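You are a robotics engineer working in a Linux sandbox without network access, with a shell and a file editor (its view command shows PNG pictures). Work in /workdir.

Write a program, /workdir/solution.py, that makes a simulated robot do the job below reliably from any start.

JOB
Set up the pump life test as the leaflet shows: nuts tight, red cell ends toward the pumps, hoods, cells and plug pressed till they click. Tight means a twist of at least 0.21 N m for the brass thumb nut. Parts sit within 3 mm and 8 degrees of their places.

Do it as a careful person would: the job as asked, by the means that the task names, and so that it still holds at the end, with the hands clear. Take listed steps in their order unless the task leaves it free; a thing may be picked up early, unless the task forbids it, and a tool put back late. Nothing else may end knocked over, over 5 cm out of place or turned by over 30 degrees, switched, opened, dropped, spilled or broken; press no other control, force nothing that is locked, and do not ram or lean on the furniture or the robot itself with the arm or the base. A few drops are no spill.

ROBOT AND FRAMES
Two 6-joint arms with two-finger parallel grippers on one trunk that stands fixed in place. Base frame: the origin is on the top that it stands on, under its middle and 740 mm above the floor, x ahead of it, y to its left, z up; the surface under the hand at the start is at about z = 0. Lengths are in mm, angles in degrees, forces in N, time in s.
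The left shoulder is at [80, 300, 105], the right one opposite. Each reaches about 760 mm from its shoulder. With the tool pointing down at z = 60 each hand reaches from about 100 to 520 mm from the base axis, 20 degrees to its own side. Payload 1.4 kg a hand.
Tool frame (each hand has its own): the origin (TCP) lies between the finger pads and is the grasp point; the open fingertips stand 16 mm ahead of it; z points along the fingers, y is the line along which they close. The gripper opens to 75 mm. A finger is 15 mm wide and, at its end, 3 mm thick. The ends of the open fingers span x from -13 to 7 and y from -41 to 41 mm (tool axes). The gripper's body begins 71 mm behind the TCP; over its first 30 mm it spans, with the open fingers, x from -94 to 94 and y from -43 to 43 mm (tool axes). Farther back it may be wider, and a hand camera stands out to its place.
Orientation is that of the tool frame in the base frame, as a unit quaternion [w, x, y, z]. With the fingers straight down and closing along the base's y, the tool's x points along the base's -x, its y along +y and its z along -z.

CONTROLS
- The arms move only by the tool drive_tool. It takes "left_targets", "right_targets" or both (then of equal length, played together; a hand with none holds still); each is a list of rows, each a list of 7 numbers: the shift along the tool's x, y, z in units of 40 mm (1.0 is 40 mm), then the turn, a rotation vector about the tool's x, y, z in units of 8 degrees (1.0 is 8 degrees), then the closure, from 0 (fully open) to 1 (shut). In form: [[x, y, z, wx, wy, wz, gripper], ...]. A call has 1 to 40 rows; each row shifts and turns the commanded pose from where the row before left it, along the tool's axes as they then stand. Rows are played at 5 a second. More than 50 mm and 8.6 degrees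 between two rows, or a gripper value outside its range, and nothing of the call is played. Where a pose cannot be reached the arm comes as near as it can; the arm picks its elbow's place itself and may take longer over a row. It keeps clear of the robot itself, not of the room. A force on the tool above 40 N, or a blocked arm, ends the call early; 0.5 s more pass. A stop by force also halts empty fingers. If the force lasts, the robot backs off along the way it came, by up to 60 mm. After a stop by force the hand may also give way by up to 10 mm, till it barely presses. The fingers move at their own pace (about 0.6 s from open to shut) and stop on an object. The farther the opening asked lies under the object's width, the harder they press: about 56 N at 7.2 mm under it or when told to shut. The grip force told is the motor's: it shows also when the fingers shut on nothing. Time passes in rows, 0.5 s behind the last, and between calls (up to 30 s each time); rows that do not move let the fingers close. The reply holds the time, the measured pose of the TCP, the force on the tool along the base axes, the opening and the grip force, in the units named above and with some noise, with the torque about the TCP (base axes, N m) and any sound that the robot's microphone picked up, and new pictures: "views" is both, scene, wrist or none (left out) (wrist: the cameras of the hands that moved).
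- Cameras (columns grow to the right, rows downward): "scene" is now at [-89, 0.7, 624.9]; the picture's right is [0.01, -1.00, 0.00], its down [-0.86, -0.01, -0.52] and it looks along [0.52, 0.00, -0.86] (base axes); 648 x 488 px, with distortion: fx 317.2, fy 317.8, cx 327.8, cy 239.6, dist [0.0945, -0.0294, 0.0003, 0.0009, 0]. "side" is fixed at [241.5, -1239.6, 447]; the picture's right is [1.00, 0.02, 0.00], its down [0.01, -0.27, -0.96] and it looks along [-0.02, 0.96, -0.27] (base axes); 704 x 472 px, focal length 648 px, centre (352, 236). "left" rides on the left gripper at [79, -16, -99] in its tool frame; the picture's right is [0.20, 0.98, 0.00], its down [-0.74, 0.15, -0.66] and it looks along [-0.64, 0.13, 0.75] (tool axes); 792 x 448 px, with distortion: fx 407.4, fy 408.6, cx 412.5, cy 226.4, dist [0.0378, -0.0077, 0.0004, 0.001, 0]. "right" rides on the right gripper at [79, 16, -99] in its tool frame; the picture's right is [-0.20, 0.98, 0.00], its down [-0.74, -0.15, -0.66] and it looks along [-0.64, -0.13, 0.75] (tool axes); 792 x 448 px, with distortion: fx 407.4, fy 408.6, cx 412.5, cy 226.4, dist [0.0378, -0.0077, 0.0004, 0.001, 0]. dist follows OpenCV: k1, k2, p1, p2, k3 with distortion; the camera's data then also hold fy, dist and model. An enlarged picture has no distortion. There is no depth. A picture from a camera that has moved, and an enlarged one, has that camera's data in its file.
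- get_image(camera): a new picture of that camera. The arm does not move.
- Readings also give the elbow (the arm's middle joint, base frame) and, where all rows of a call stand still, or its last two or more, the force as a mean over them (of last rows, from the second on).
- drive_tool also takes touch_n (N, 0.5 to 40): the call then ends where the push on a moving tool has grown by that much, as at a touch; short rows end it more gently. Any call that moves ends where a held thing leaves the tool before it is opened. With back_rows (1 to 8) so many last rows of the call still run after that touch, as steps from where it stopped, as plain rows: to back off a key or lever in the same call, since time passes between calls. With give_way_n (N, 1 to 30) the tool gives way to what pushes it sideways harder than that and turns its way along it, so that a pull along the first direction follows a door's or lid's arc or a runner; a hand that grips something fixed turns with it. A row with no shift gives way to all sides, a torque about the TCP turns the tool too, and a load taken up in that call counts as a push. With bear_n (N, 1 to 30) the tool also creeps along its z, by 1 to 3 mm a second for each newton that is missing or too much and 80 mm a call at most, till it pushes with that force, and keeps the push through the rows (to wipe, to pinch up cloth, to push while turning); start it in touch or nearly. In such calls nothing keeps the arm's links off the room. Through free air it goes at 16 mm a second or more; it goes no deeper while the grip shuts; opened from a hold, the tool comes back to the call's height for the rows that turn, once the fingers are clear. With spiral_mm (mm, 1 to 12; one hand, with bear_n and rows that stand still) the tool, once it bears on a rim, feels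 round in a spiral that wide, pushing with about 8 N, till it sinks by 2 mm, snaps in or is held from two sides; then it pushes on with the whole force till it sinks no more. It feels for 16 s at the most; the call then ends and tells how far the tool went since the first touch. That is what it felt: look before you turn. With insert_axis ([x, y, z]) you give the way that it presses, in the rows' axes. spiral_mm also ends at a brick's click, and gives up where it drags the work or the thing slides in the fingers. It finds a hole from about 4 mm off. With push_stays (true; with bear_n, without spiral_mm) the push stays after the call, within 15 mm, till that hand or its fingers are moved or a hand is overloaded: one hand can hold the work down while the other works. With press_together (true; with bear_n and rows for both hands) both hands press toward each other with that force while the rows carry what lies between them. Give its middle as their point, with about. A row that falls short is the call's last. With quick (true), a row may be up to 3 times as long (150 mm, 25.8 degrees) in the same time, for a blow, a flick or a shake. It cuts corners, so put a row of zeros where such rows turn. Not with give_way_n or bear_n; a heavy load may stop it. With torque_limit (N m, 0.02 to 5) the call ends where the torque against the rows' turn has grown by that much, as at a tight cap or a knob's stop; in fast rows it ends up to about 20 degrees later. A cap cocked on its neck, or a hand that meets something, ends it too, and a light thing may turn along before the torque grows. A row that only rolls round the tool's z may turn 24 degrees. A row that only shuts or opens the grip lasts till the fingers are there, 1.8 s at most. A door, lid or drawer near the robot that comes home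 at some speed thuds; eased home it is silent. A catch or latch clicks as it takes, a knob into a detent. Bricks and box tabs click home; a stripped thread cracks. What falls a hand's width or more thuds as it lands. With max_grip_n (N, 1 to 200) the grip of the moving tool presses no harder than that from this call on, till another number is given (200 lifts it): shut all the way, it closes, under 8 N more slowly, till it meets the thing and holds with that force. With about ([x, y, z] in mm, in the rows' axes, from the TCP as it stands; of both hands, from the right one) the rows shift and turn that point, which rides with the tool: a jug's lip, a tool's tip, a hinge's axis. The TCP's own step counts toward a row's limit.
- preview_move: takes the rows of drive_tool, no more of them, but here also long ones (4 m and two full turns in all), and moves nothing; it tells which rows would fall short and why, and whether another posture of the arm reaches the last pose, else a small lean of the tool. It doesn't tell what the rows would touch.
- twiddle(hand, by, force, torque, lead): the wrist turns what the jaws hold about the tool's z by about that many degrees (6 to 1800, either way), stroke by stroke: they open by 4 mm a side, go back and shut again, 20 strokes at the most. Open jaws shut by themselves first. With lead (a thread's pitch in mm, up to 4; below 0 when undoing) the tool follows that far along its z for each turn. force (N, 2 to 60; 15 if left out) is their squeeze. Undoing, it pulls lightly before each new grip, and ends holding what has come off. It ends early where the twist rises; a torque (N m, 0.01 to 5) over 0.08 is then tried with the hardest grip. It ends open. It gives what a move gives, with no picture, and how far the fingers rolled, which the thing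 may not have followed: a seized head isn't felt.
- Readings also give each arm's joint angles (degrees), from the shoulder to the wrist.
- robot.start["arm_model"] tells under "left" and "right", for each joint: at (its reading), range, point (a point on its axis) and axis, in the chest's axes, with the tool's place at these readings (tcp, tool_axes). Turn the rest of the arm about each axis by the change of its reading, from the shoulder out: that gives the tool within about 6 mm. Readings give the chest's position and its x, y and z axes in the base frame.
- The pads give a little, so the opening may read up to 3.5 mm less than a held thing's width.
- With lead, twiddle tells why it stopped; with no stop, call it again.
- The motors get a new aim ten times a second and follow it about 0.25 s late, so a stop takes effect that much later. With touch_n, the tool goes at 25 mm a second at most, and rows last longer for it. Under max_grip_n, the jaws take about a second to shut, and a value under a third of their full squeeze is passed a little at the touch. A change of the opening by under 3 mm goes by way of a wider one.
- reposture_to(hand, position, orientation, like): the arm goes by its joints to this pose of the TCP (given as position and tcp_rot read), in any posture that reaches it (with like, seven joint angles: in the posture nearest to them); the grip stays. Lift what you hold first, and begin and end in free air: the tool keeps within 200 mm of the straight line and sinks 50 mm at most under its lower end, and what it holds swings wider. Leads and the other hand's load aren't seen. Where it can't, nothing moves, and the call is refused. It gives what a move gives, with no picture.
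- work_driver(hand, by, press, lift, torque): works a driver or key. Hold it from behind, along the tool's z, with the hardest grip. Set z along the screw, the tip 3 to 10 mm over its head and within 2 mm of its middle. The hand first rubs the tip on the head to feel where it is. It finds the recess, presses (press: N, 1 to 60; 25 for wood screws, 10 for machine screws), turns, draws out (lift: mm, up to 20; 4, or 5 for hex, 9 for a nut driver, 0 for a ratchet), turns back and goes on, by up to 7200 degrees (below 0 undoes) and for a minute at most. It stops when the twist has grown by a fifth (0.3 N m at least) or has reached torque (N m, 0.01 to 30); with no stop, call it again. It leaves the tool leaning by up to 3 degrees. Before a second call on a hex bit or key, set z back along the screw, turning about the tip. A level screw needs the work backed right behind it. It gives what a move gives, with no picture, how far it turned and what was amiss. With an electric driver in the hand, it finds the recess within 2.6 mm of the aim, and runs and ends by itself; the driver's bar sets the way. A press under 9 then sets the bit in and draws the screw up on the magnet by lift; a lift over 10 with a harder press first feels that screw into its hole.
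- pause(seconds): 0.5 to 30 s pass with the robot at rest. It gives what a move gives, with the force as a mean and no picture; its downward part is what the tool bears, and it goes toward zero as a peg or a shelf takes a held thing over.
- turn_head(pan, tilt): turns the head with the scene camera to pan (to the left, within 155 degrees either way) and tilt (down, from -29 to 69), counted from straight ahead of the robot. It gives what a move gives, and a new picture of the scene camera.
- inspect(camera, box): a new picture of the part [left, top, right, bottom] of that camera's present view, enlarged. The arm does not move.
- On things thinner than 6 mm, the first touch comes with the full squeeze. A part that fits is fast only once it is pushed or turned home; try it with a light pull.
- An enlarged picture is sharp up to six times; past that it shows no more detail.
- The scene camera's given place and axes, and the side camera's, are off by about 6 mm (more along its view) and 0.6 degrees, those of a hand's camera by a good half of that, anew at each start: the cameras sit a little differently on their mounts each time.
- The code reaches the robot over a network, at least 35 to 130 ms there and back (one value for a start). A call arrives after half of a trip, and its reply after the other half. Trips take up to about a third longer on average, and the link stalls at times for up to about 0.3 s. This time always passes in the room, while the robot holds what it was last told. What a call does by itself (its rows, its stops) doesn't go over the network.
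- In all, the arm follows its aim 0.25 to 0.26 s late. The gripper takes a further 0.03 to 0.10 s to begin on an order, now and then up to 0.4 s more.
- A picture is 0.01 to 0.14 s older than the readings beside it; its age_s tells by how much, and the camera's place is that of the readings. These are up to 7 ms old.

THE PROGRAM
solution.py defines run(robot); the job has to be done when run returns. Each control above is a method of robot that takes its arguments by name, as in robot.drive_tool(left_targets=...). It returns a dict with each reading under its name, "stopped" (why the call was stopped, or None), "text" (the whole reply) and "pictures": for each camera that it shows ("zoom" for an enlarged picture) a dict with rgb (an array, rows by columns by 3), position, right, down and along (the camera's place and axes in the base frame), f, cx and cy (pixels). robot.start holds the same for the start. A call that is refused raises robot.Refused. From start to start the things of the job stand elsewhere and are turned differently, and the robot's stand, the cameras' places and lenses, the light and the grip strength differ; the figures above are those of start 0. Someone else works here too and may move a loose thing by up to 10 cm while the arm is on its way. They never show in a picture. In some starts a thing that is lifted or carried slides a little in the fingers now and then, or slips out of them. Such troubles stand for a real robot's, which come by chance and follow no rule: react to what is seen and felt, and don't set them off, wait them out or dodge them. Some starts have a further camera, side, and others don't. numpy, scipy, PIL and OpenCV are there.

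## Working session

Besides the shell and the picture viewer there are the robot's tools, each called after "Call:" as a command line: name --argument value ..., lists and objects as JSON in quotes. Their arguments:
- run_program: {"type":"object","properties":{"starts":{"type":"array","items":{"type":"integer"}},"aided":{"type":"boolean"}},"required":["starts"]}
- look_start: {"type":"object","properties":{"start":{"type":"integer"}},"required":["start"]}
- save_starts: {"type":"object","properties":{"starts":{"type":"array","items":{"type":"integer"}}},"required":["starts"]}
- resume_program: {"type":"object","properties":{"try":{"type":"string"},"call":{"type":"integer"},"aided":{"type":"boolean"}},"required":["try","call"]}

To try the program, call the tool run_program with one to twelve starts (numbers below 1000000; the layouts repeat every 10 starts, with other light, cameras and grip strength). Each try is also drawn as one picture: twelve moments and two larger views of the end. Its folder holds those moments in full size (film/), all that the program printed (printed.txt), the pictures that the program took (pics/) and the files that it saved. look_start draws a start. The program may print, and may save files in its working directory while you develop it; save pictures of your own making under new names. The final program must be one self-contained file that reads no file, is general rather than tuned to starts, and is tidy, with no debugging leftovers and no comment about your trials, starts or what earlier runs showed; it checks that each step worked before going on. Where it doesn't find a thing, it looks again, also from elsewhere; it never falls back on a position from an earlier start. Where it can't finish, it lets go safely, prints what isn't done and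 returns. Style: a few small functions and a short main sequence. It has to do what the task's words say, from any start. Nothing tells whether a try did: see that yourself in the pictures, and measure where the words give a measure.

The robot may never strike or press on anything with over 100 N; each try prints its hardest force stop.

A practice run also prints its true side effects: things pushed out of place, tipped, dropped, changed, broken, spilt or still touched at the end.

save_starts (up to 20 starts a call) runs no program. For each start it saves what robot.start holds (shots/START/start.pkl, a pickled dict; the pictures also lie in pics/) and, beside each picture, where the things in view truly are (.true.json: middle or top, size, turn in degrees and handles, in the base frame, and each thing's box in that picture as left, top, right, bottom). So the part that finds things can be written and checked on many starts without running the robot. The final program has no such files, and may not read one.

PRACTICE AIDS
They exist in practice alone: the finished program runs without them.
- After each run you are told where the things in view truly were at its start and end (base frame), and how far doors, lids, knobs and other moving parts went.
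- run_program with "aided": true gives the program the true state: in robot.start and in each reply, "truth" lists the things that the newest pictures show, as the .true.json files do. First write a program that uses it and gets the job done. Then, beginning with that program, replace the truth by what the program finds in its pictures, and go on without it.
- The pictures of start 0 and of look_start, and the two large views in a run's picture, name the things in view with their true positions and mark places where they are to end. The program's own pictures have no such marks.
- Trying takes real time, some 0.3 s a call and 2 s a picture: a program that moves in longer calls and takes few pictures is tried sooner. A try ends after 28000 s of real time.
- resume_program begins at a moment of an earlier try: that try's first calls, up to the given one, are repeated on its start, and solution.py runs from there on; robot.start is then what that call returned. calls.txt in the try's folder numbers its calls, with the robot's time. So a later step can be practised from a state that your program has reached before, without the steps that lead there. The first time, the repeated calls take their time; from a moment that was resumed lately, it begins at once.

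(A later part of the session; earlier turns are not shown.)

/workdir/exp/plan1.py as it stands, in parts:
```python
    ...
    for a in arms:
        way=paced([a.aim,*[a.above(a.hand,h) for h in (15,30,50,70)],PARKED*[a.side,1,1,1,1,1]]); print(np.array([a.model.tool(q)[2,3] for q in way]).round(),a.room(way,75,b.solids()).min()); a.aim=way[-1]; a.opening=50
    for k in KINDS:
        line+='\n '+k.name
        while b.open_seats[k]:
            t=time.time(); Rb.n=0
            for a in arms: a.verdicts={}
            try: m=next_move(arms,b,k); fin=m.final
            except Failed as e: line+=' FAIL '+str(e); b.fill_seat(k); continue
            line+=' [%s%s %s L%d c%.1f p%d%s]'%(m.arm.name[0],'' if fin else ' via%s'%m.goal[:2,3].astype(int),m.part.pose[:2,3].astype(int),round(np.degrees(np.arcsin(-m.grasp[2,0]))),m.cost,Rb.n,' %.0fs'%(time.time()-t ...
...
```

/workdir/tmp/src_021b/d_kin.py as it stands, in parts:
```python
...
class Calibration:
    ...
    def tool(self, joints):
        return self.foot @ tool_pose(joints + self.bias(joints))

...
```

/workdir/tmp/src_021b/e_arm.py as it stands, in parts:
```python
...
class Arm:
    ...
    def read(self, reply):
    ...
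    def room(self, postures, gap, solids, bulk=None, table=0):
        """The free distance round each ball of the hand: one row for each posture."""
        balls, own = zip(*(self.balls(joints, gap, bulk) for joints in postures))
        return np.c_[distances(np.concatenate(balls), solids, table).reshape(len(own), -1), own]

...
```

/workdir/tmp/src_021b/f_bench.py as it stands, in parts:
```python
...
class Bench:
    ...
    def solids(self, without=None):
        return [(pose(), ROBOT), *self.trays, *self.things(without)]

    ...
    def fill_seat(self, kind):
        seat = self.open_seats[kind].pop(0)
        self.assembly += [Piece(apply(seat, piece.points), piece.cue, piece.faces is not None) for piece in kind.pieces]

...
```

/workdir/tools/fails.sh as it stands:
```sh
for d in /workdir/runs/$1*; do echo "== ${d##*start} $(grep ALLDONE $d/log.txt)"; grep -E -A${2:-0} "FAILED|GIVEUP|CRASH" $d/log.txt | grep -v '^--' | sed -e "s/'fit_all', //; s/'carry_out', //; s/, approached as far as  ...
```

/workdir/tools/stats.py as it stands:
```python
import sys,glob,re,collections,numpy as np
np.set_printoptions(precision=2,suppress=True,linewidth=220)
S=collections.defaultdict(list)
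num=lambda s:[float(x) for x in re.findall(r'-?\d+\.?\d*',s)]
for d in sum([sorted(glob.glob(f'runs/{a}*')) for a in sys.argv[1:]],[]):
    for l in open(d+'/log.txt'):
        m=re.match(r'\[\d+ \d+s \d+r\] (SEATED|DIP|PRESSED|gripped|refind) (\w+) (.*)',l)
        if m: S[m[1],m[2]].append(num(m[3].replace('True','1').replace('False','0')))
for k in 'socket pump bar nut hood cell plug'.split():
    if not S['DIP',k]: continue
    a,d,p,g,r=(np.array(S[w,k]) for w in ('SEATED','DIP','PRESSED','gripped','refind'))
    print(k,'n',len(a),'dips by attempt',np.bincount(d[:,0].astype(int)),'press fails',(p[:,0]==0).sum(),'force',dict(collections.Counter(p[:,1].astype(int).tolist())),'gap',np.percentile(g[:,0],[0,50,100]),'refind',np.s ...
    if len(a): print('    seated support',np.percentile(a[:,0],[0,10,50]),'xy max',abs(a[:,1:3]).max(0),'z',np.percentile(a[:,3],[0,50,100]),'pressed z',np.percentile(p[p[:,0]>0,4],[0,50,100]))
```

```bash
kill -- -$(cat /tmp/bash_jobs.1000/96cffbfb4c90/pid); cd /workdir && python3 - <<'E'
s=open('exp/plan1.py').read()
s=s.replace("        while b.open_seats[k]:\n","        n=0\n        while b.open_seats[k]:\n            n+=1\n            if n>9: line+=' LOOP'; b.fill_seat(k); continue\n")
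s=s.replace("print(np.array([a.model.tool(q)[2,3] for q in way]).round(),a.room(way,75,b.solids()).min()); ","")
open('exp/plan1.py','w').write(s)
E
(timeout 250 python3 -u exp/plan1.py 200 201 202 203 204 > tmp/p1.txt 2>&1 &); timeout 250 python3 -u exp/plan1.py 205 206 207 208 209 > tmp/p2.txt 2>&1; sleep 5; cat tmp/p1.txt tmp/p2.txt | cut -c1-330
```

```text
== 200 20
 socket [l [295 292] L22 c1.8 p8] [l [289 179] L22 c1.2 p6] [l [146 130] L22 c1.1 p4] [l [161 261] L0 c2.6 p2]
 pump [l [386 268] L22 c1.6 p0] [l [386 208] L22 c1.4 p0] [l [446 268] L22 c1.4 p0] [l [446 208] L22 c1.3 p0]
 bar [r [466  -9] L22 c3.8 p0]
 nut [r via[150   0] [ 290 -359] L0 c5.0 p21 8s] [l [150   0] L0 c3.0 p0] [l via[150   0] [ 138 -250] L45 c13.1 p5 3s] [r [150   0] L0 c2.9 p0]
 hood [r [ 284 -202] L22 c1.7 p7 3s] [r [ 169 -180] L22 c1.3 p5 2s] [r [ 229 -302] L22 c1.1 p3] [r [ 115 -145] L22 c1.0 p3]
 cell [r [ 446 -342] L26 c3.0 p0] [r [ 446 -204] L26 c2.8 p0] [r via[150   2] [ 445 -296] L26 c4.8 p97 34s] [l [150   2] L26 c2.8 p0] [r via[150   2] [ 445 -250] L26 c5.2 p92 28s] [l [150   2] L26 c3.1 p0]
 plug [r [ 347 -242] L22 c0.9 p1]
== 201 20
 socket [l [266 260] L22 c1.4 p7] [l [192 237] L22 c1.1 p5] [l [129 205] L12 c1.9 p3] [l [135 321] L-28 c6.4 p16 4s]
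 pump [l [339 316] L22 c0.9 p0] [l [339 255] L22 c0.8 p0] [l [399 315] L22 c0.9 p0] [l [399 255] L22 c0.9 p0]
 bar [l [417  35] L22 c2.8 p0]
 nut [r via[120  30] [ 312 -308] L0 c4.3 p15 5s] [l [120  30] L0 c2.3 p0] [r [ 304 -167] L0 c2.7 p0]
 hood [l [ 143 -131] L22 c1.4 p8] [r [ 149 -187] L22 c1.5 p5] [r [ 212 -246] L22 c1.2 p3] [r [ 145 -261] L-15 c4.8 p1]
 cell [r [ 394 -296] L26 c3.3 p2] [r [ 395 -157] L26 c3.1 p0] [r via[120  32] [ 396 -264] L26 c4.2 p62 21s] [l [120  32] L26 c2.4 p0] [r via[120  32] [ 393 -203] L26 c4.6 p48 8s] [l [120  32] L26 c2.7 p0]
 plug [r [ 256 -240] L22 c0.8 p3]
== 202 20
 socket [l [277 213] L22 c1.6 p8] [l [144 116] L22 c1.1 p5] [l [263 279] L22 c0.9 p3] [l [136 247] L-15 c3.8 p1]
 pump [l [376 285] L22 c1.4 p0] [l [377 225] L22 c1.2 p0] [l [436 286] L22 c1.3 p0] [l [437 226] L22 c1.2 p0]
 bar [l [460   6] L22 c3.6 p0]
 nut [r via[150   0] [ 206 -348] L0 c4.8 p15 5s] [l [150   0] L0 c2.8 p0] [r [ 315 -355] L0 c2.8 p0]
 hood [r [ 309 -293] L22 c2.0 p5] [r [ 232 -261] L22 c1.4 p4] [r [ 174 -179] L22 c1.2 p2] [r [ 344 -184] L22 c1.2 p0]
 cell [r [ 433 -324] L26 c3.1 p0] [r [ 443 -186] L26 c2.9 p0] [r via[150   2] [ 443 -232] L26 c4.9 p100 32s] [l [150   2] L26 c2.7 p0] [r via[150   2] [ 450 -263] L26 c5.1 p94 26s] [l [150   2] L26 c3.0 p0]
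 plug [r [ 311 -231] L22 c0.8 p2]
== 203 19
== 205 20
 socket [l [287 290] L22 c1.4 p6] [l [171 143] L22 c1.0 p4] [l [215 308] L22 c1.0 p2] [l [148 255] L0 c2.6 p1]
 pump [l [384 321] L22 c1.2 p0] [l [384 261] L22 c1.1 p0] [l [444 321] L22 c1.2 p0] [l [444 261] L22 c1.2 p0]
 bar [l [464  41] L22 c3.4 p0]
 nut [l [  99 -156] L0 c4.3 p1] [r [ 366 -314] L0 c3.4 p0]
 hood [l [103 -62] L22 c1.0 p5] [r [ 195 -159] L22 c1.7 p3] [r [ 354 -170] L22 c1.4 p2] [r [ 120 -226] L-15 c5.0 p2]
 cell [r [ 444 -289] L26 c3.5 p0] [r [ 444 -151] L26 c3.3 p0] [r via[150   2] [ 443 -243] L26 c5.0 p101 27s] [l [150   2] L26 c2.5 p0] [r via[150   2] [ 444 -216] L26 c4.8 p95 23s] [l [150   2] L26 c2.7 p0]
 plug [r [ 281 -198] L22 c0.8 p2]
== 206 20
 socket [l [108  71] L22 c1.8 p9] [l [254 187] L22 c1.2 p6] [l [228 273] L22 c1.1 p4] [l [159 230] L12 c2.2 p3]
 pump [l [384 267] L22 c1.6 p0] [l [384 207] L22 c1.4 p0] [l [444 267] L22 c1.4 p0] [l [444 207] L22 c1.3 p0]
 bar [r [464 -12] L22 c3.7 p0]
 nut [r via[150   0] [ 251 -359] L0 c5.0 p20 7s] [l [150   0] L0 c3.0 p0] [r [ 187 -306] L0 c2.7 p1]
 hood [r [ 276 -301] L22 c1.6 p6] [r [ 232 -238] L22 c1.3 p5] [r [ 156 -146] L22 c1.1 p3] [r [ 112 -212] L-15 c4.7 p3]
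 cell [r [ 444 -205] L26 c3.1 p0] [r [ 444 -343] L26 c2.8 p0] [r via[150   2] [ 443 -312] L26 c4.8 p94 32s] [l [150   2] L26 c2.8 p0] [r via[150   2] [ 443 -251] L26 c5.2 p89 26s] [l [150   2] L26 c3.1 p0]
 plug [r [ 334 -304] L22 c0.9 p1]
== 207 20
 socket [l [285 240] L22 c1.7 p8] [l [168 139] L22 c1.3 p5] [l [213 243] L22 c1.2 p3] [l [159 263] L0 c2.7 p2]
 pump [l [382 269] L22 c1.6 p0] [l [382 209] L22 c1.4 p0] [l [442 269] L22 c1.4 p0] [l [442 209] L22 c1.3 p0]
 bar [r [463 -10] L22 c3.7 p0]
 nut [r via[150   0] [ 284 -335] L0 c5.0 p20 9s] [l [150   0] L0 c3.0 p0] [r [ 163 -291] L0 c3.1 p1]
 hood [r [ 277 -227] L22 c1.6 p6] [r [ 220 -225] L22 c1.3 p4] [r [ 365 -232] L22 c1.1 p2] [r [ 131 -166] L22 c1.1 p3]
 cell [r [ 444 -341] L26 c3.0 p0] [r [ 443 -203] L26 c2.8 p0] [r via[150   2] [ 443 -295] L26 c4.8 p94 30s] [l [150   2] L26 c2.8 p0] [r via[150   2] [ 443 -249] L26 c5.1 p89 26s] [l [150   2] L26 c3.1 p0]
 plug [r [ 357 -319] L22 c0.9 p1]
== 208 20
```

Call:
run_program --starts '[250,251,252,253,254,255,256,257,258,259]'

```text
start 250: the program ran to its end; ended at 1554 s after 1152 calls; force stops 0; side effects: none; picture: runs/022_start250/film.png
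truly, at the start (base frame, mm): clamp bar middle [470.0, -3.0, 20.0], turned -89.0 degrees; contact socket middle [166.0, 268.0, 13.0], turned -88.0 degrees; green-banded pump middle [390.0, 275.0, 55.0], turned -90.0 degrees; contact socket middle [151.0, 137.0, 13.0], turned -119.0 degrees; green-banded pump middle [450.0, 275.0, 55.0], turned -20.0 degrees; contact socket middle [300.0, 299.0, 13.0], turned -96.0 degrees; green-banded pump middle [390.0, 215.0, 55.0], turned 50.0 degrees; contact socket middle [294.0, 186.0, 13.0], turned -80.0 degrees; green-banded pump middle [450.0, 215.0, 55.0], turned 120.0 degrees; blue battery cell middle [450.0, -198.0, 13.0], turned -90.0 degrees; mist hood middle [119.0, -139.0, 25.0], turned -59.0 degrees; blue battery cell middle [450.0, -244.0, 13.0], turned 90.0 degrees; mist hood middle [174.0, -175.0, 25.0], turned -73.0 degrees; blue battery cell middle [450.0, -290.0, 13.0], turned 90.0 degrees; mist hood middle [288.0, -196.0, 25.0], turned -112.0 degrees; blue battery cell middle [450.0, -336.0, 13.0], turned -90.0 degrees
truly, at the end (base frame, mm): clamp bar middle [349.0, -5.0, 86.0], turned -90.0 degrees; contact socket middle [350.0, 70.0, 25.0], turned 173.0 degrees; green-banded pump middle [349.0, -80.0, 65.0], turned -133.0 degrees; contact socket middle [349.0, 20.0, 25.0], turned -134.0 degrees; green-banded pump middle [349.0, 20.0, 65.0], turned -90.0 degrees; contact socket middle [349.0, -80.0, 25.0], turned -178.0 degrees; green-banded pump middle [348.0, -30.0, 65.0], turned -4.0 degrees; contact socket middle [349.0, -30.0, 25.0], turned -110.0 degrees; green-banded pump middle [350.0, 69.0, 65.0], turned 67.0 degrees; blue battery cell middle [274.0, 20.0, 22.0], turned -90.0 degrees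; mist hood middle [349.0, 70.0, 111.0], turned -10.0 degrees; blue battery cell middle [274.0, -80.0, 22.0], turned -90.0 degrees; mist hood middle [349.0, -80.0, 111.0], turned -39.0 degrees; blue battery cell middle [274.0, -30.0, 22.0], turned -90.0 degrees; mist hood middle [349.0, 20.0, 111.0], turned -102.0 degrees; blue battery cell middle [274.0, 70.0, 22.0], turned -90.0 degrees
The pump life test is set up.

start 251: the program ran to its end; ended at 1854 s after 1311 calls; force stops 0; side effects: none; picture: runs/022_start251/film.png
truly, at the start (base frame, mm): clamp bar middle [420.0, 45.0, 20.0], turned -90.0 degrees; contact socket middle [137.0, 330.0, 13.0], turned -82.0 degrees; green-banded pump middle [340.0, 325.0, 55.0], turned -90.0 degrees; contact socket middle [131.0, 213.0, 13.0], turned -100.0 degrees; green-banded pump middle [400.0, 325.0, 55.0], turned -20.0 degrees; contact socket middle [194.0, 246.0, 13.0], turned -68.0 degrees; green-banded pump middle [340.0, 265.0, 55.0], turned 50.0 degrees; contact socket middle [267.0, 269.0, 13.0], turned -95.0 degrees; green-banded pump middle [400.0, 265.0, 55.0], turned 120.0 degrees; blue battery cell middle [400.0, -148.0, 13.0], turned -90.0 degrees; mist hood middle [148.0, -124.0, 25.0], turned -82.0 degrees; blue battery cell middle [400.0, -194.0, 13.0], turned 90.0 degrees; mist hood middle [151.0, -254.0, 25.0], turned -53.0 degrees; blue battery cell middle [403.0, -255.0, 13.0], turned 90.0 degrees; mist hood middle [154.0, -180.0, 25.0], turned -86.0 degrees; blue battery cell middle [400.0, -286.0, 13.0], turned -90.0 degrees
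truly, at the end (base frame, mm): clamp bar middle [299.0, 46.0, 86.0], turned -90.0 degrees; contact socket middle [299.0, 120.0, 25.0], turned -123.0 degrees; green-banded pump middle [299.0, -30.0, 65.0], turned -151.0 degrees; contact socket middle [299.0, 70.0, 25.0], turned -173.0 degrees; green-banded pump middle [298.0, 70.0, 65.0], turned -96.0 degrees; contact socket middle [299.0, 20.0, 25.0], turned -144.0 degrees; green-banded pump middle [299.0, 20.0, 65.0], turned -21.0 degrees; contact socket middle [299.0, -30.0, 25.0], turned 177.0 degrees; green-banded pump middle [299.0, 120.0, 65.0], turned 24.0 degrees; blue battery cell middle [224.0, 70.0, 22.0], turned -90.0 degrees; mist hood middle [299.0, 121.0, 111.0], turned 32.0 degrees; blue battery cell middle [224.0, -30.0, 22.0], turned -90.0 degrees; mist hood middle [299.0, -29.0, 111.0], turned 121.0 degrees; blue battery cell middle [224.0, 20.0, 22.0], turned -90.0 degrees; mist hood middle [299.0, 21.0, 111.0], turned -55.0 degrees; blue battery cell middle [224.0, 120.0, 22.0], turned -90.0 degrees
Trying again, as the socket is no longer where it was.
Trying again, as the hood does not go into its place.
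The pump life test is set up.

start 252: the program ran to its end; ended at 1549 s after 1134 calls; force stops 0; side effects: none; picture: runs/022_start252/film.png
truly, at the start (base frame, mm): clamp bar middle [470.0, -5.0, 20.0], turned -90.0 degrees; contact socket middle [150.0, 241.0, 13.0], turned -88.0 degrees; green-banded pump middle [390.0, 275.0, 55.0], turned -90.0 degrees; contact socket middle [156.0, 110.0, 13.0], turned -78.0 degrees; green-banded pump middle [450.0, 275.0, 55.0], turned -20.0 degrees; contact socket middle [277.0, 271.0, 13.0], turned -68.0 degrees; green-banded pump middle [390.0, 215.0, 55.0], turned 50.0 degrees; contact socket middle [291.0, 204.0, 13.0], turned -85.0 degrees; green-banded pump middle [450.0, 215.0, 55.0], turned 120.0 degrees; blue battery cell middle [450.0, -198.0, 13.0], turned -90.0 degrees; mist hood middle [181.0, -186.0, 25.0], turned -56.0 degrees; blue battery cell middle [450.0, -244.0, 13.0], turned 90.0 degrees; mist hood middle [238.0, -269.0, 25.0], turned -76.0 degrees; blue battery cell middle [457.0, -275.0, 13.0], turned 90.0 degrees; mist hood middle [351.0, -194.0, 25.0], turned -92.0 degrees; blue battery cell middle [439.0, -336.0, 13.0], turned -91.0 degrees
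truly, at the end (base frame, mm): clamp bar middle [349.0, -4.0, 86.0], turned -90.0 degrees; contact socket middle [349.0, 70.0, 25.0], turned -166.0 degrees; green-banded pump middle [350.0, -79.0, 65.0], turned -128.0 degrees; contact socket middle [350.0, 20.0, 25.0], turned -73.0 degrees; green-banded pump middle [349.0, 20.0, 65.0], turned -45.0 degrees; contact socket middle [350.0, -31.0, 25.0], turned -122.0 degrees; green-banded pump middle [350.0, -30.0, 65.0], turned -20.0 degrees; contact socket middle [350.0, -80.0, 25.0], turned -157.0 degrees; green-banded pump middle [350.0, 70.0, 65.0], turned 97.0 degrees; blue battery cell middle [274.0, 20.0, 22.0], turned -90.0 degrees; mist hood middle [349.0, 21.0, 111.0], turned -24.0 degrees; blue battery cell middle [274.0, -30.0, 22.0], turned -90.0 degrees; mist hood middle [349.0, -29.0, 111.0], turned -8.0 degrees; blue battery cell middle [274.0, -80.0, 22.0], turned -90.0 degrees; mist hood middle [349.0, -79.0, 111.0], turned -68.0 degrees; blue battery cell middle [274.0, 70.0, 22.0], turned -90.0 degrees
The pump life test is set up.

start 253: the program ran to its end; ended at 3815 s after 2095 calls; force stops 0; side effects: none; picture: runs/022_start253/film.png
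truly, at the start (base frame, mm): clamp bar middle [473.0, -3.0, 20.0], turned -90.0 degrees; contact socket middle [155.0, 184.0, 13.0], turned -80.0 degrees; green-banded pump middle [390.0, 275.0, 55.0], turned -90.0 degrees; contact socket middle [154.0, 97.0, 13.0], turned -81.0 degrees; green-banded pump middle [450.0, 275.0, 55.0], turned -20.0 degrees; contact socket middle [196.0, 301.0, 13.0], turned -113.0 degrees; green-banded pump middle [390.0, 215.0, 55.0], turned 50.0 degrees; contact socket middle [236.0, 228.0, 13.0], turned -100.0 degrees; green-banded pump middle [450.0, 215.0, 55.0], turned 120.0 degrees; blue battery cell middle [450.0, -198.0, 13.0], turned -90.0 degrees; mist hood middle [155.0, -158.0, 25.0], turned -51.0 degrees; blue battery cell middle [437.0, -259.0, 13.0], turned 89.0 degrees; mist hood middle [245.0, -293.0, 25.0], turned -64.0 degrees; blue battery cell middle [450.0, -290.0, 13.0], turned 90.0 degrees; mist hood middle [378.0, -214.0, 25.0], turned -86.0 degrees; blue battery cell middle [450.0, -336.0, 13.0], turned -90.0 degrees
truly, at the end (base frame, mm): clamp bar middle [349.0, -4.0, 86.0], turned -90.0 degrees; contact socket middle [349.0, 20.0, 25.0], turned -106.0 degrees; green-banded pump middle [349.0, -80.0, 65.0], turned -129.0 degrees; contact socket middle [349.0, -80.0, 25.0], turned -114.0 degrees; green-banded pump middle [349.0, 19.0, 65.0], turned -44.0 degrees; contact socket middle [349.0, 70.0, 25.0], turned 146.0 degrees; green-banded pump middle [349.0, -31.0, 65.0], turned -18.0 degrees; contact socket middle [349.0, -30.0, 25.0], turned -153.0 degrees; green-banded pump middle [348.0, 71.0, 65.0], turned 101.0 degrees; blue battery cell middle [450.0, -198.0, 13.0], turned -90.0 degrees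; mist hood middle [349.0, 71.0, 111.0], turned 6.0 degrees; blue battery cell middle [437.0, -259.0, 13.0], turned 89.0 degrees; mist hood middle [511.0, 52.0, 14.0], turned 1.0 degrees; blue battery cell middle [450.0, -290.0, 13.0], turned 90.0 degrees; mist hood middle [349.0, -29.0, 111.0], turned -55.0 degrees; blue battery cell middle [450.0, -336.0, 13.0], turned -90.0 degrees
Trying again, as the hood does not sit in its place.
Trying again, as something is in the left hand's way.
Trying again, as no hood can be gripped.
Trying again, as no hood can be gripped.
Trying again, as no hood can be gripped.
Trying again, as no hood can be gripped.
Trying again, as no hood can be gripped.
Stopped, as no hood can be gripped. Not fitted: 1 hood, 4 cell, 1 plug.

start 254: the program ran to its end; ended at 1546 s after 1120 calls; force stops 0; side effects: none; picture: runs/022_start254/film.png
truly, at the start (base frame, mm): clamp bar middle [420.0, 45.0, 20.0], turned -90.0 degrees; contact socket middle [200.0, 329.0, 13.0], turned -85.0 degrees; green-banded pump middle [340.0, 325.0, 55.0], turned -90.0 degrees; contact socket middle [115.0, 199.0, 13.0], turned -104.0 degrees; green-banded pump middle [400.0, 325.0, 55.0], turned -20.0 degrees; contact socket middle [198.0, 267.0, 13.0], turned -125.0 degrees; green-banded pump middle [340.0, 265.0, 55.0], turned 50.0 degrees; contact socket middle [273.0, 301.0, 13.0], turned -91.0 degrees; green-banded pump middle [400.0, 265.0, 55.0], turned 120.0 degrees; blue battery cell middle [400.0, -148.0, 13.0], turned -90.0 degrees; mist hood middle [104.0, -43.0, 25.0], turned -104.0 degrees; blue battery cell middle [400.0, -194.0, 13.0], turned 90.0 degrees; mist hood middle [90.0, -123.0, 25.0], turned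 -95.0 degrees; blue battery cell middle [400.0, -240.0, 13.0], turned 90.0 degrees; mist hood middle [181.0, -149.0, 25.0], turned -62.0 degrees; blue battery cell middle [399.0, -286.0, 13.0], turned -91.0 degrees
truly, at the end (base frame, mm): clamp bar middle [300.0, 44.0, 86.0], turned -90.0 degrees; contact socket middle [299.0, 70.0, 25.0], turned 155.0 degrees; green-banded pump middle [298.0, 20.0, 65.0], turned -172.0 degrees; contact socket middle [300.0, 121.0, 25.0], turned -150.0 degrees; green-banded pump middle [299.0, 122.0, 65.0], turned -54.0 degrees; contact socket middle [299.0, -29.0, 25.0], turned 122.0 degrees; green-banded pump middle [299.0, -28.0, 65.0], turned -15.0 degrees; contact socket middle [299.0, 20.0, 25.0], turned -178.0 degrees; green-banded pump middle [299.0, 70.0, 65.0], turned 90.0 degrees; blue battery cell middle [224.0, 70.0, 22.0], turned -90.0 degrees; mist hood middle [300.0, 119.0, 111.0], turned -51.0 degrees; blue battery cell middle [224.0, -30.0, 22.0], turned -90.0 degrees; mist hood middle [300.0, 19.0, 111.0], turned -87.0 degrees; blue battery cell middle [224.0, 20.0, 23.0], turned -90.0 degrees; mist hood middle [300.0, 69.0, 111.0], turned -27.0 degrees; blue battery cell middle [224.0, 120.0, 22.0], turned -90.0 degrees
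The pump life test is set up.

start 255: the program ran to its end; ended at 1556 s after 1184 calls; force stops 0; side effects: none; picture: runs/022_start255/film.png
truly, at the start (base frame, mm): clamp bar middle [470.0, 45.0, 20.0], turned -90.0 degrees; contact socket middle [154.0, 260.0, 13.0], turned -80.0 degrees; green-banded pump middle [390.0, 325.0, 55.0], turned -90.0 degrees; contact socket middle [178.0, 147.0, 13.0], turned -76.0 degrees; green-banded pump middle [450.0, 325.0, 55.0], turned -20.0 degrees; contact socket middle [222.0, 313.0, 13.0], turned -51.0 degrees; green-banded pump middle [390.0, 265.0, 55.0], turned 50.0 degrees; contact socket middle [294.0, 294.0, 13.0], turned -68.0 degrees; green-banded pump middle [450.0, 265.0, 55.0], turned 120.0 degrees; blue battery cell middle [450.0, -148.0, 13.0], turned -90.0 degrees; mist hood middle [109.0, -60.0, 25.0], turned -58.0 degrees; blue battery cell middle [451.0, -213.0, 13.0], turned 90.0 degrees; mist hood middle [127.0, -223.0, 25.0], turned -59.0 degrees; blue battery cell middle [450.0, -240.0, 13.0], turned 90.0 degrees; mist hood middle [360.0, -166.0, 25.0], turned -68.0 degrees; blue battery cell middle [450.0, -286.0, 13.0], turned -90.0 degrees
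truly, at the end (base frame, mm): clamp bar middle [350.0, 44.0, 86.0], turned -90.0 degrees; contact socket middle [350.0, 120.0, 25.0], turned -169.0 degrees; green-banded pump middle [350.0, 19.0, 65.0], turned -118.0 degrees; contact socket middle [350.0, 19.0, 25.0], turned -86.0 degrees; green-banded pump middle [350.0, 120.0, 65.0], turned -34.0 degrees; contact socket middle [349.0, 70.0, 25.0], turned -126.0 degrees; green-banded pump middle [349.0, -29.0, 65.0], turned 8.0 degrees; contact socket middle [349.0, -30.0, 25.0], turned -174.0 degrees; green-banded pump middle [350.0, 70.0, 65.0], turned 90.0 degrees; blue battery cell middle [274.0, 70.0, 22.0], turned -90.0 degrees; mist hood middle [350.0, 119.0, 111.0], turned -10.0 degrees; blue battery cell middle [274.0, -30.0, 22.0], turned -90.0 degrees; mist hood middle [350.0, -31.0, 111.0], turned -145.0 degrees; blue battery cell middle [274.0, 20.0, 22.0], turned -90.0 degrees; mist hood middle [350.0, 19.0, 111.0], turned -59.0 degrees; blue battery cell middle [274.0, 120.0, 22.0], turned -90.0 degrees
Trying again, as the socket is no longer where it was.
Trying again, as a part slipped out of the fingers.
The pump life test is set up.

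start 256: the program ran to its end; ended at 1630 s after 1236 calls; force stops 0; side effects: none; picture: runs/022_start256/film.png
truly, at the start (base frame, mm): clamp bar middle [470.0, -5.0, 20.0], turned -90.0 degrees; contact socket middle [165.0, 239.0, 13.0], turned -95.0 degrees; green-banded pump middle [390.0, 275.0, 55.0], turned -90.0 degrees; contact socket middle [115.0, 79.0, 13.0], turned -99.0 degrees; green-banded pump middle [450.0, 275.0, 55.0], turned -20.0 degrees; contact socket middle [234.0, 282.0, 13.0], turned -62.0 degrees; green-banded pump middle [390.0, 215.0, 55.0], turned 50.0 degrees; contact socket middle [260.0, 195.0, 13.0], turned -126.0 degrees; green-banded pump middle [450.0, 215.0, 55.0], turned 120.0 degrees; blue battery cell middle [450.0, -198.0, 13.0], turned -90.0 degrees; mist hood middle [163.0, -139.0, 25.0], turned -107.0 degrees; blue battery cell middle [450.0, -244.0, 13.0], turned 90.0 degrees; mist hood middle [119.0, -206.0, 25.0], turned -96.0 degrees; blue battery cell middle [450.0, -305.0, 13.0], turned 90.0 degrees; mist hood middle [238.0, -231.0, 25.0], turned -85.0 degrees; blue battery cell middle [450.0, -336.0, 13.0], turned -90.0 degrees
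truly, at the end (base frame, mm): clamp bar middle [349.0, -5.0, 86.0], turned -90.0 degrees; contact socket middle [350.0, 71.0, 25.0], turned 174.0 degrees; green-banded pump middle [351.0, -80.0, 65.0], turned -130.0 degrees; contact socket middle [351.0, -81.0, 25.0], turned -122.0 degrees; green-banded pump middle [349.0, 21.0, 65.0], turned -41.0 degrees; contact socket middle [349.0, 20.0, 25.0], turned -128.0 degrees; green-banded pump middle [349.0, -30.0, 65.0], turned -15.0 degrees; contact socket middle [349.0, -30.0, 25.0], turned -150.0 degrees; green-banded pump middle [349.0, 72.0, 65.0], turned 97.0 degrees; blue battery cell middle [274.0, 70.0, 22.0], turned -90.0 degrees; mist hood middle [349.0, 70.0, 111.0], turned -66.0 degrees; blue battery cell middle [274.0, -80.0, 23.0], turned -90.0 degrees; mist hood middle [349.0, -80.0, 111.0], turned -43.0 degrees; blue battery cell middle [274.0, -30.0, 22.0], turned -90.0 degrees; mist hood middle [349.0, -30.0, 111.0], turned -50.0 degrees; blue battery cell middle [274.0, 20.0, 22.0], turned -90.0 degrees
The pump life test is set up.

start 257: the program ran to its end; ended at 1533 s after 1135 calls; force stops 0; side effects: none; picture: runs/022_start257/film.png
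truly, at the start (base frame, mm): clamp bar middle [470.0, -5.0, 20.0], turned -90.0 degrees; contact socket middle [168.0, 270.0, 13.0], turned -96.0 degrees; green-banded pump middle [390.0, 275.0, 55.0], turned -90.0 degrees; contact socket middle [177.0, 146.0, 13.0], turned -78.0 degrees; green-banded pump middle [450.0, 275.0, 55.0], turned -20.0 degrees; contact socket middle [222.0, 250.0, 13.0], turned -79.0 degrees; green-banded pump middle [390.0, 215.0, 55.0], turned 50.0 degrees; contact socket middle [294.0, 246.0, 13.0], turned -72.0 degrees; green-banded pump middle [450.0, 215.0, 55.0], turned 120.0 degrees; blue battery cell middle [450.0, -198.0, 13.0], turned -90.0 degrees; mist hood middle [138.0, -160.0, 25.0], turned -110.0 degrees; blue battery cell middle [450.0, -244.0, 13.0], turned 90.0 degrees; mist hood middle [226.0, -219.0, 25.0], turned -98.0 degrees; blue battery cell middle [450.0, -290.0, 13.0], turned 90.0 degrees; mist hood middle [284.0, -222.0, 25.0], turned -102.0 degrees; blue battery cell middle [450.0, -336.0, 13.0], turned -90.0 degrees
truly, at the end (base frame, mm): clamp bar middle [351.0, -4.0, 86.0], turned -90.0 degrees; contact socket middle [351.0, 70.0, 25.0], turned 169.0 degrees; green-banded pump middle [349.0, -79.0, 65.0], turned -132.0 degrees; contact socket middle [349.0, -30.0, 25.0], turned -101.0 degrees; green-banded pump middle [350.0, 21.0, 65.0], turned -49.0 degrees; contact socket middle [350.0, 21.0, 25.0], turned -132.0 degrees; green-banded pump middle [349.0, -29.0, 65.0], turned -9.0 degrees; contact socket middle [349.0, -80.0, 25.0], turned -145.0 degrees; green-banded pump middle [351.0, 69.0, 65.0], turned 117.0 degrees; blue battery cell middle [274.0, 20.0, 22.0], turned -90.0 degrees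; mist hood middle [351.0, 71.0, 111.0], turned -62.0 degrees; blue battery cell middle [274.0, -80.0, 22.0], turned -90.0 degrees; mist hood middle [351.0, -29.0, 111.0], turned -53.0 degrees; blue battery cell middle [274.0, -30.0, 22.0], turned -90.0 degrees; mist hood middle [351.0, 21.0, 111.0], turned -83.0 degrees; blue battery cell middle [274.0, 70.0, 23.0], turned -90.0 degrees
The pump life test is set up.

start 258: the program ran to its end; ended at 1486 s after 1124 calls; force stops 0; side effects: none; picture: runs/022_start258/film.png
truly, at the start (base frame, mm): clamp bar middle [470.0, -5.0, 20.0], turned -90.0 degrees; contact socket middle [150.0, 264.0, 13.0], turned -109.0 degrees; green-banded pump middle [390.0, 275.0, 55.0], turned -90.0 degrees; contact socket middle [219.0, 189.0, 13.0], turned -82.0 degrees; green-banded pump middle [450.0, 275.0, 55.0], turned -20.0 degrees; contact socket middle [293.0, 276.0, 13.0], turned -98.0 degrees; green-banded pump middle [390.0, 215.0, 55.0], turned 50.0 degrees; contact socket middle [321.0, 211.0, 13.0], turned -77.0 degrees; green-banded pump middle [450.0, 215.0, 55.0], turned 120.0 degrees; blue battery cell middle [450.0, -198.0, 13.0], turned -90.0 degrees; mist hood middle [198.0, -207.0, 25.0], turned -117.0 degrees; blue battery cell middle [450.0, -244.0, 13.0], turned 90.0 degrees; mist hood middle [345.0, -325.0, 25.0], turned -62.0 degrees; blue battery cell middle [450.0, -290.0, 13.0], turned 90.0 degrees; mist hood middle [272.0, -223.0, 25.0], turned -97.0 degrees; blue battery cell middle [450.0, -336.0, 13.0], turned -90.0 degrees
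truly, at the end (base frame, mm): clamp bar middle [350.0, -5.0, 86.0], turned -90.0 degrees; contact socket middle [349.0, 70.0, 25.0], turned 148.0 degrees; green-banded pump middle [349.0, -79.0, 65.0], turned -141.0 degrees; contact socket middle [350.0, -31.0, 25.0], turned -125.0 degrees; green-banded pump middle [350.0, 19.0, 65.0], turned -42.0 degrees; contact socket middle [349.0, -79.0, 25.0], turned -175.0 degrees; green-banded pump middle [351.0, -31.0, 65.0], turned -14.0 degrees; contact socket middle [349.0, 20.0, 25.0], turned -118.0 degrees; green-banded pump middle [350.0, 70.0, 65.0], turned 53.0 degrees; blue battery cell middle [274.0, 20.0, 22.0], turned -90.0 degrees; mist hood middle [350.0, -30.0, 111.0], turned -80.0 degrees; blue battery cell middle [274.0, -80.0, 22.0], turned -90.0 degrees; mist hood middle [350.0, 20.0, 111.0], turned -9.0 degrees; blue battery cell middle [274.0, -30.0, 22.0], turned -90.0 degrees; mist hood middle [350.0, 70.0, 111.0], turned -65.0 degrees; blue battery cell middle [274.0, 70.0, 22.0], turned -90.0 degrees
The pump life test is set up.

start 259: the program ran to its end; ended at 1464 s after 1121 calls; force stops 0; side effects: none; picture: runs/022_start259/film.png
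truly, at the start (base frame, mm): clamp bar middle [470.0, -5.0, 20.0], turned -90.0 degrees; contact socket middle [305.0, 333.0, 13.0], turned -81.0 degrees; green-banded pump middle [390.0, 275.0, 55.0], turned -90.0 degrees; contact socket middle [253.0, 195.0, 13.0], turned -67.0 degrees; green-banded pump middle [450.0, 275.0, 55.0], turned -20.0 degrees; contact socket middle [249.0, 300.0, 13.0], turned -108.0 degrees; green-banded pump middle [390.0, 215.0, 55.0], turned 50.0 degrees; contact socket middle [185.0, 210.0, 13.0], turned -54.0 degrees; green-banded pump middle [450.0, 215.0, 55.0], turned 120.0 degrees; blue battery cell middle [450.0, -198.0, 13.0], turned -90.0 degrees; mist hood middle [184.0, -155.0, 25.0], turned -104.0 degrees; blue battery cell middle [450.0, -244.0, 13.0], turned 90.0 degrees; mist hood middle [245.0, -215.0, 25.0], turned -106.0 degrees; blue battery cell middle [450.0, -290.0, 13.0], turned 90.0 degrees; mist hood middle [300.0, -213.0, 25.0], turned -73.0 degrees; blue battery cell middle [450.0, -336.0, 13.0], turned -90.0 degrees
truly, at the end (base frame, mm): clamp bar middle [349.0, -5.0, 86.0], turned -90.0 degrees; contact socket middle [350.0, -81.0, 25.0], turned -177.0 degrees; green-banded pump middle [350.0, -81.0, 65.0], turned -147.0 degrees; contact socket middle [350.0, -30.0, 25.0], turned -114.0 degrees; green-banded pump middle [349.0, 19.0, 65.0], turned -90.0 degrees; contact socket middle [349.0, 19.0, 25.0], turned 177.0 degrees; green-banded pump middle [350.0, -30.0, 65.0], turned -5.0 degrees; contact socket middle [349.0, 69.0, 25.0], turned -122.0 degrees; green-banded pump middle [349.0, 69.0, 65.0], turned 66.0 degrees; blue battery cell middle [274.0, 20.0, 22.0], turned -91.0 degrees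; mist hood middle [349.0, -30.0, 111.0], turned -90.0 degrees; blue battery cell middle [274.0, -80.0, 22.0], turned -90.0 degrees; mist hood middle [349.0, 70.0, 111.0], turned -58.0 degrees; blue battery cell middle [274.0, -30.0, 22.0], turned -90.0 degrees; mist hood middle [349.0, 20.0, 111.0], turned -38.0 degrees; blue battery cell middle [274.0, 70.0, 22.0], turned -90.0 degrees
The pump life test is set up.
```

```bash
cd /workdir && bash tools/fails.sh 022; python3 tools/stats.py 022; grep -n "MOVE hood" runs/022_start253/log.txt runs/022_start251/log.txt
```

```text
== 250 [1152 1554s 1496r] ALLDONE {}
== 251 [1311 1854s 1652r] ALLDONE {}
[241 266s 257r] FAILED the socket is no longer where it was [take, refind]
[820 1265s 1163r] FAILED the hood does not go into its place [seat, insert]
== 252 [1134 1549s 1487r] ALLDONE {}
== 253 [2095 3813s 3788r] ALLDONE {'hood': 1, 'cell': 4, 'plug': 1}
[728 1144s 1057r] FAILED the hood does not sit in its place [seat]
[1223 2126s 2197r] FAILED something is in the left hands way [seat, insert, dip, settle]
[1603 2804s 2773r] FAILED no hood can be gripped [next_move]
[1644 2881s 2837r] FAILED no hood can be gripped [next_move]
[1995 3613s 3586r] FAILED no hood can be gripped [next_move]
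[2024 3674s 3643r] FAILED no hood can be gripped [next_move]
[2053 3736s 3716r] FAILED no hood can be gripped [next_move]
[2094 3813s 3787r] FAILED no hood can be gripped [next_move]
[2094 3813s 3787r] GIVEUP no hood can be gripped
== 254 [1120 1546s 1451r] ALLDONE {}
== 255 [1184 1556s 1475r] ALLDONE {}
[92 92s 97r] FAILED the socket is no longer where it was [take, refind]
[421 543s 491r] FAILED a part slipped out of the fingers [seat, insert, line_up, reach, travel, move]
== 256 [1236 1630s 1497r] ALLDONE {}
== 257 [1135 1533s 1449r] ALLDONE {}
== 258 [1124 1486s 1482r] ALLDONE {}
== 259 [1121 1464s 1444r] ALLDONE {}
socket n 40 dips by attempt [40] press fails 0 force {5: 41} gap [32.1 32.8 33.1] refind [0.05 0.09 0.56 0.63 0.64 0.64]
    seated support [0.36 0.45 0.52] xy max [1.6  2.07] z [-1.36  0.05  1.63] pressed z [-1.01 -0.07  1.89]
pump n 40 dips by attempt [40  2] press fails 0 force {5: 39, 13: 1} gap [23.2 23.6 23.9] refind [0.73 0.82 0.82 0.82 0.82 0.83]
    seated support [0.76 0.8  0.85] xy max [2.02 2.14] z [-1.17  0.07  2.69] pressed z [-1.64 -0.4   3.01]
bar n 10 dips by attempt [10  3] press fails 0 force {5: 10} gap [41.3 41.6 41.7] refind [0.94 0.94 0.94 0.95 0.95 0.95]
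    seated support [0.87 0.92 0.93] xy max [1.26 2.15] z [0.96 1.59 2.23] pressed z [-0.26  0.33  2.38]
nut n 20 dips by attempt [20  1  1  1  1  1] press fails 0 force {5: 33} gap [26.3 26.6 27. ] refind [0.74 0.74 0.75 0.76 0.77 0.78]
    seated support [0.59 0.6  0.66] xy max [1.26 0.79] z [-1.9  -0.66  0.06] pressed z [-2.43 -1.1   1.8 ]
hood n 62 dips by attempt [42  2  1  1  1  1  1  1  1  1  1  1  1  1] press fails 0 force {5: 42, 9: 1} gap [27.6 27.9 28.2] refind [0.63 0.64 0.65 0.66 0.67 0.67]
    seated support [0.06 0.08 0.66] xy max [1.28 0.96] z [-3.02 -0.05  4.37] pressed z [-3.35 -1.38  2.37]
cell n 38 dips by attempt [36] press fails 0 force {13: 30, 5: 18, 9: 6} gap [13.  13.2 18.4] refind [0.62 0.64 0.64 0.64 0.66 0.66]
    seated support [0.06 0.73 0.76] xy max [0.66 0.25] z [-0.49  0.53  1.92] pressed z [-1.79 -0.47  1.87]
plug n 9 dips by attempt [9] press fails 0 force {13: 8, 9: 1} gap [20.7 20.8 21.1] refind [0.98 1.   1.   1.   1.   1.  ]
    seated support [0.96 0.97 1.  ] xy max [0.18 0.28] z [0.26 0.49 1.55] pressed z [-0.66 -0.39  0.51]
runs/022_start253/log.txt:752:[701 1098s 1026r] MOVE hood right True 3.42 [ 206.8  -345.64   14.76] [350.58  71.55  87.  ] lean 59.12
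runs/022_start253/log.txt:2385:[1182 2052s 2125r] MOVE hood left True 1.9 [ 155.62 -157.19    0.  ] [350.58  71.55  87.  ] lean 22.0
runs/022_start253/log.txt:2848:[1349 2324s 2366r] MOVE hood left True 1.23 [149.7   90.55   0.  ] [350.58  71.55  87.  ] lean 22.0
runs/022_start253/log.txt:3158:[1459 2555s 2580r] MOVE hood right True 1.24 [ 309.18 -217.06    0.  ] [350.69  21.55  87.  ] lean 22.0
runs/022_start253/log.txt:3358:[1538 2689s 2684r] MOVE hood right True 1.14 [ 380.05 -212.41    0.  ] [350.8  -28.45  87.  ] lean 22.0
runs/022_start251/log.txt:599:[696 1034s 929r] MOVE hood left True 1.33 [ 162.52 -124.88    0.  ] [315.   118.31  87.  ] lean 22.0
runs/022_start251/log.txt:847:[857 1309s 1204r] MOVE hood left True 0.77 [119.39  91.58   0.  ] [315.   118.31  87.  ] lean 22.0
runs/022_start251/log.txt:891:[896 1368s 1271r] MOVE hood right True 1.46 [ 231.32 -239.81    0.  ] [314.83  68.31  87.  ] lean 22.0
runs/022_start251/log.txt:925:[928 1415s 1321r] MOVE hood right True 1.25 [ 168.24 -180.94    0.  ] [314.66  18.31  87.  ] lean 22.0
runs/022_start251/log.txt:955:[956 1456s 1355r] MOVE hood right True 4.93 [ 164.6 -255.1    0. ] [314.49 -31.69  87.  ] lean -15.0
```

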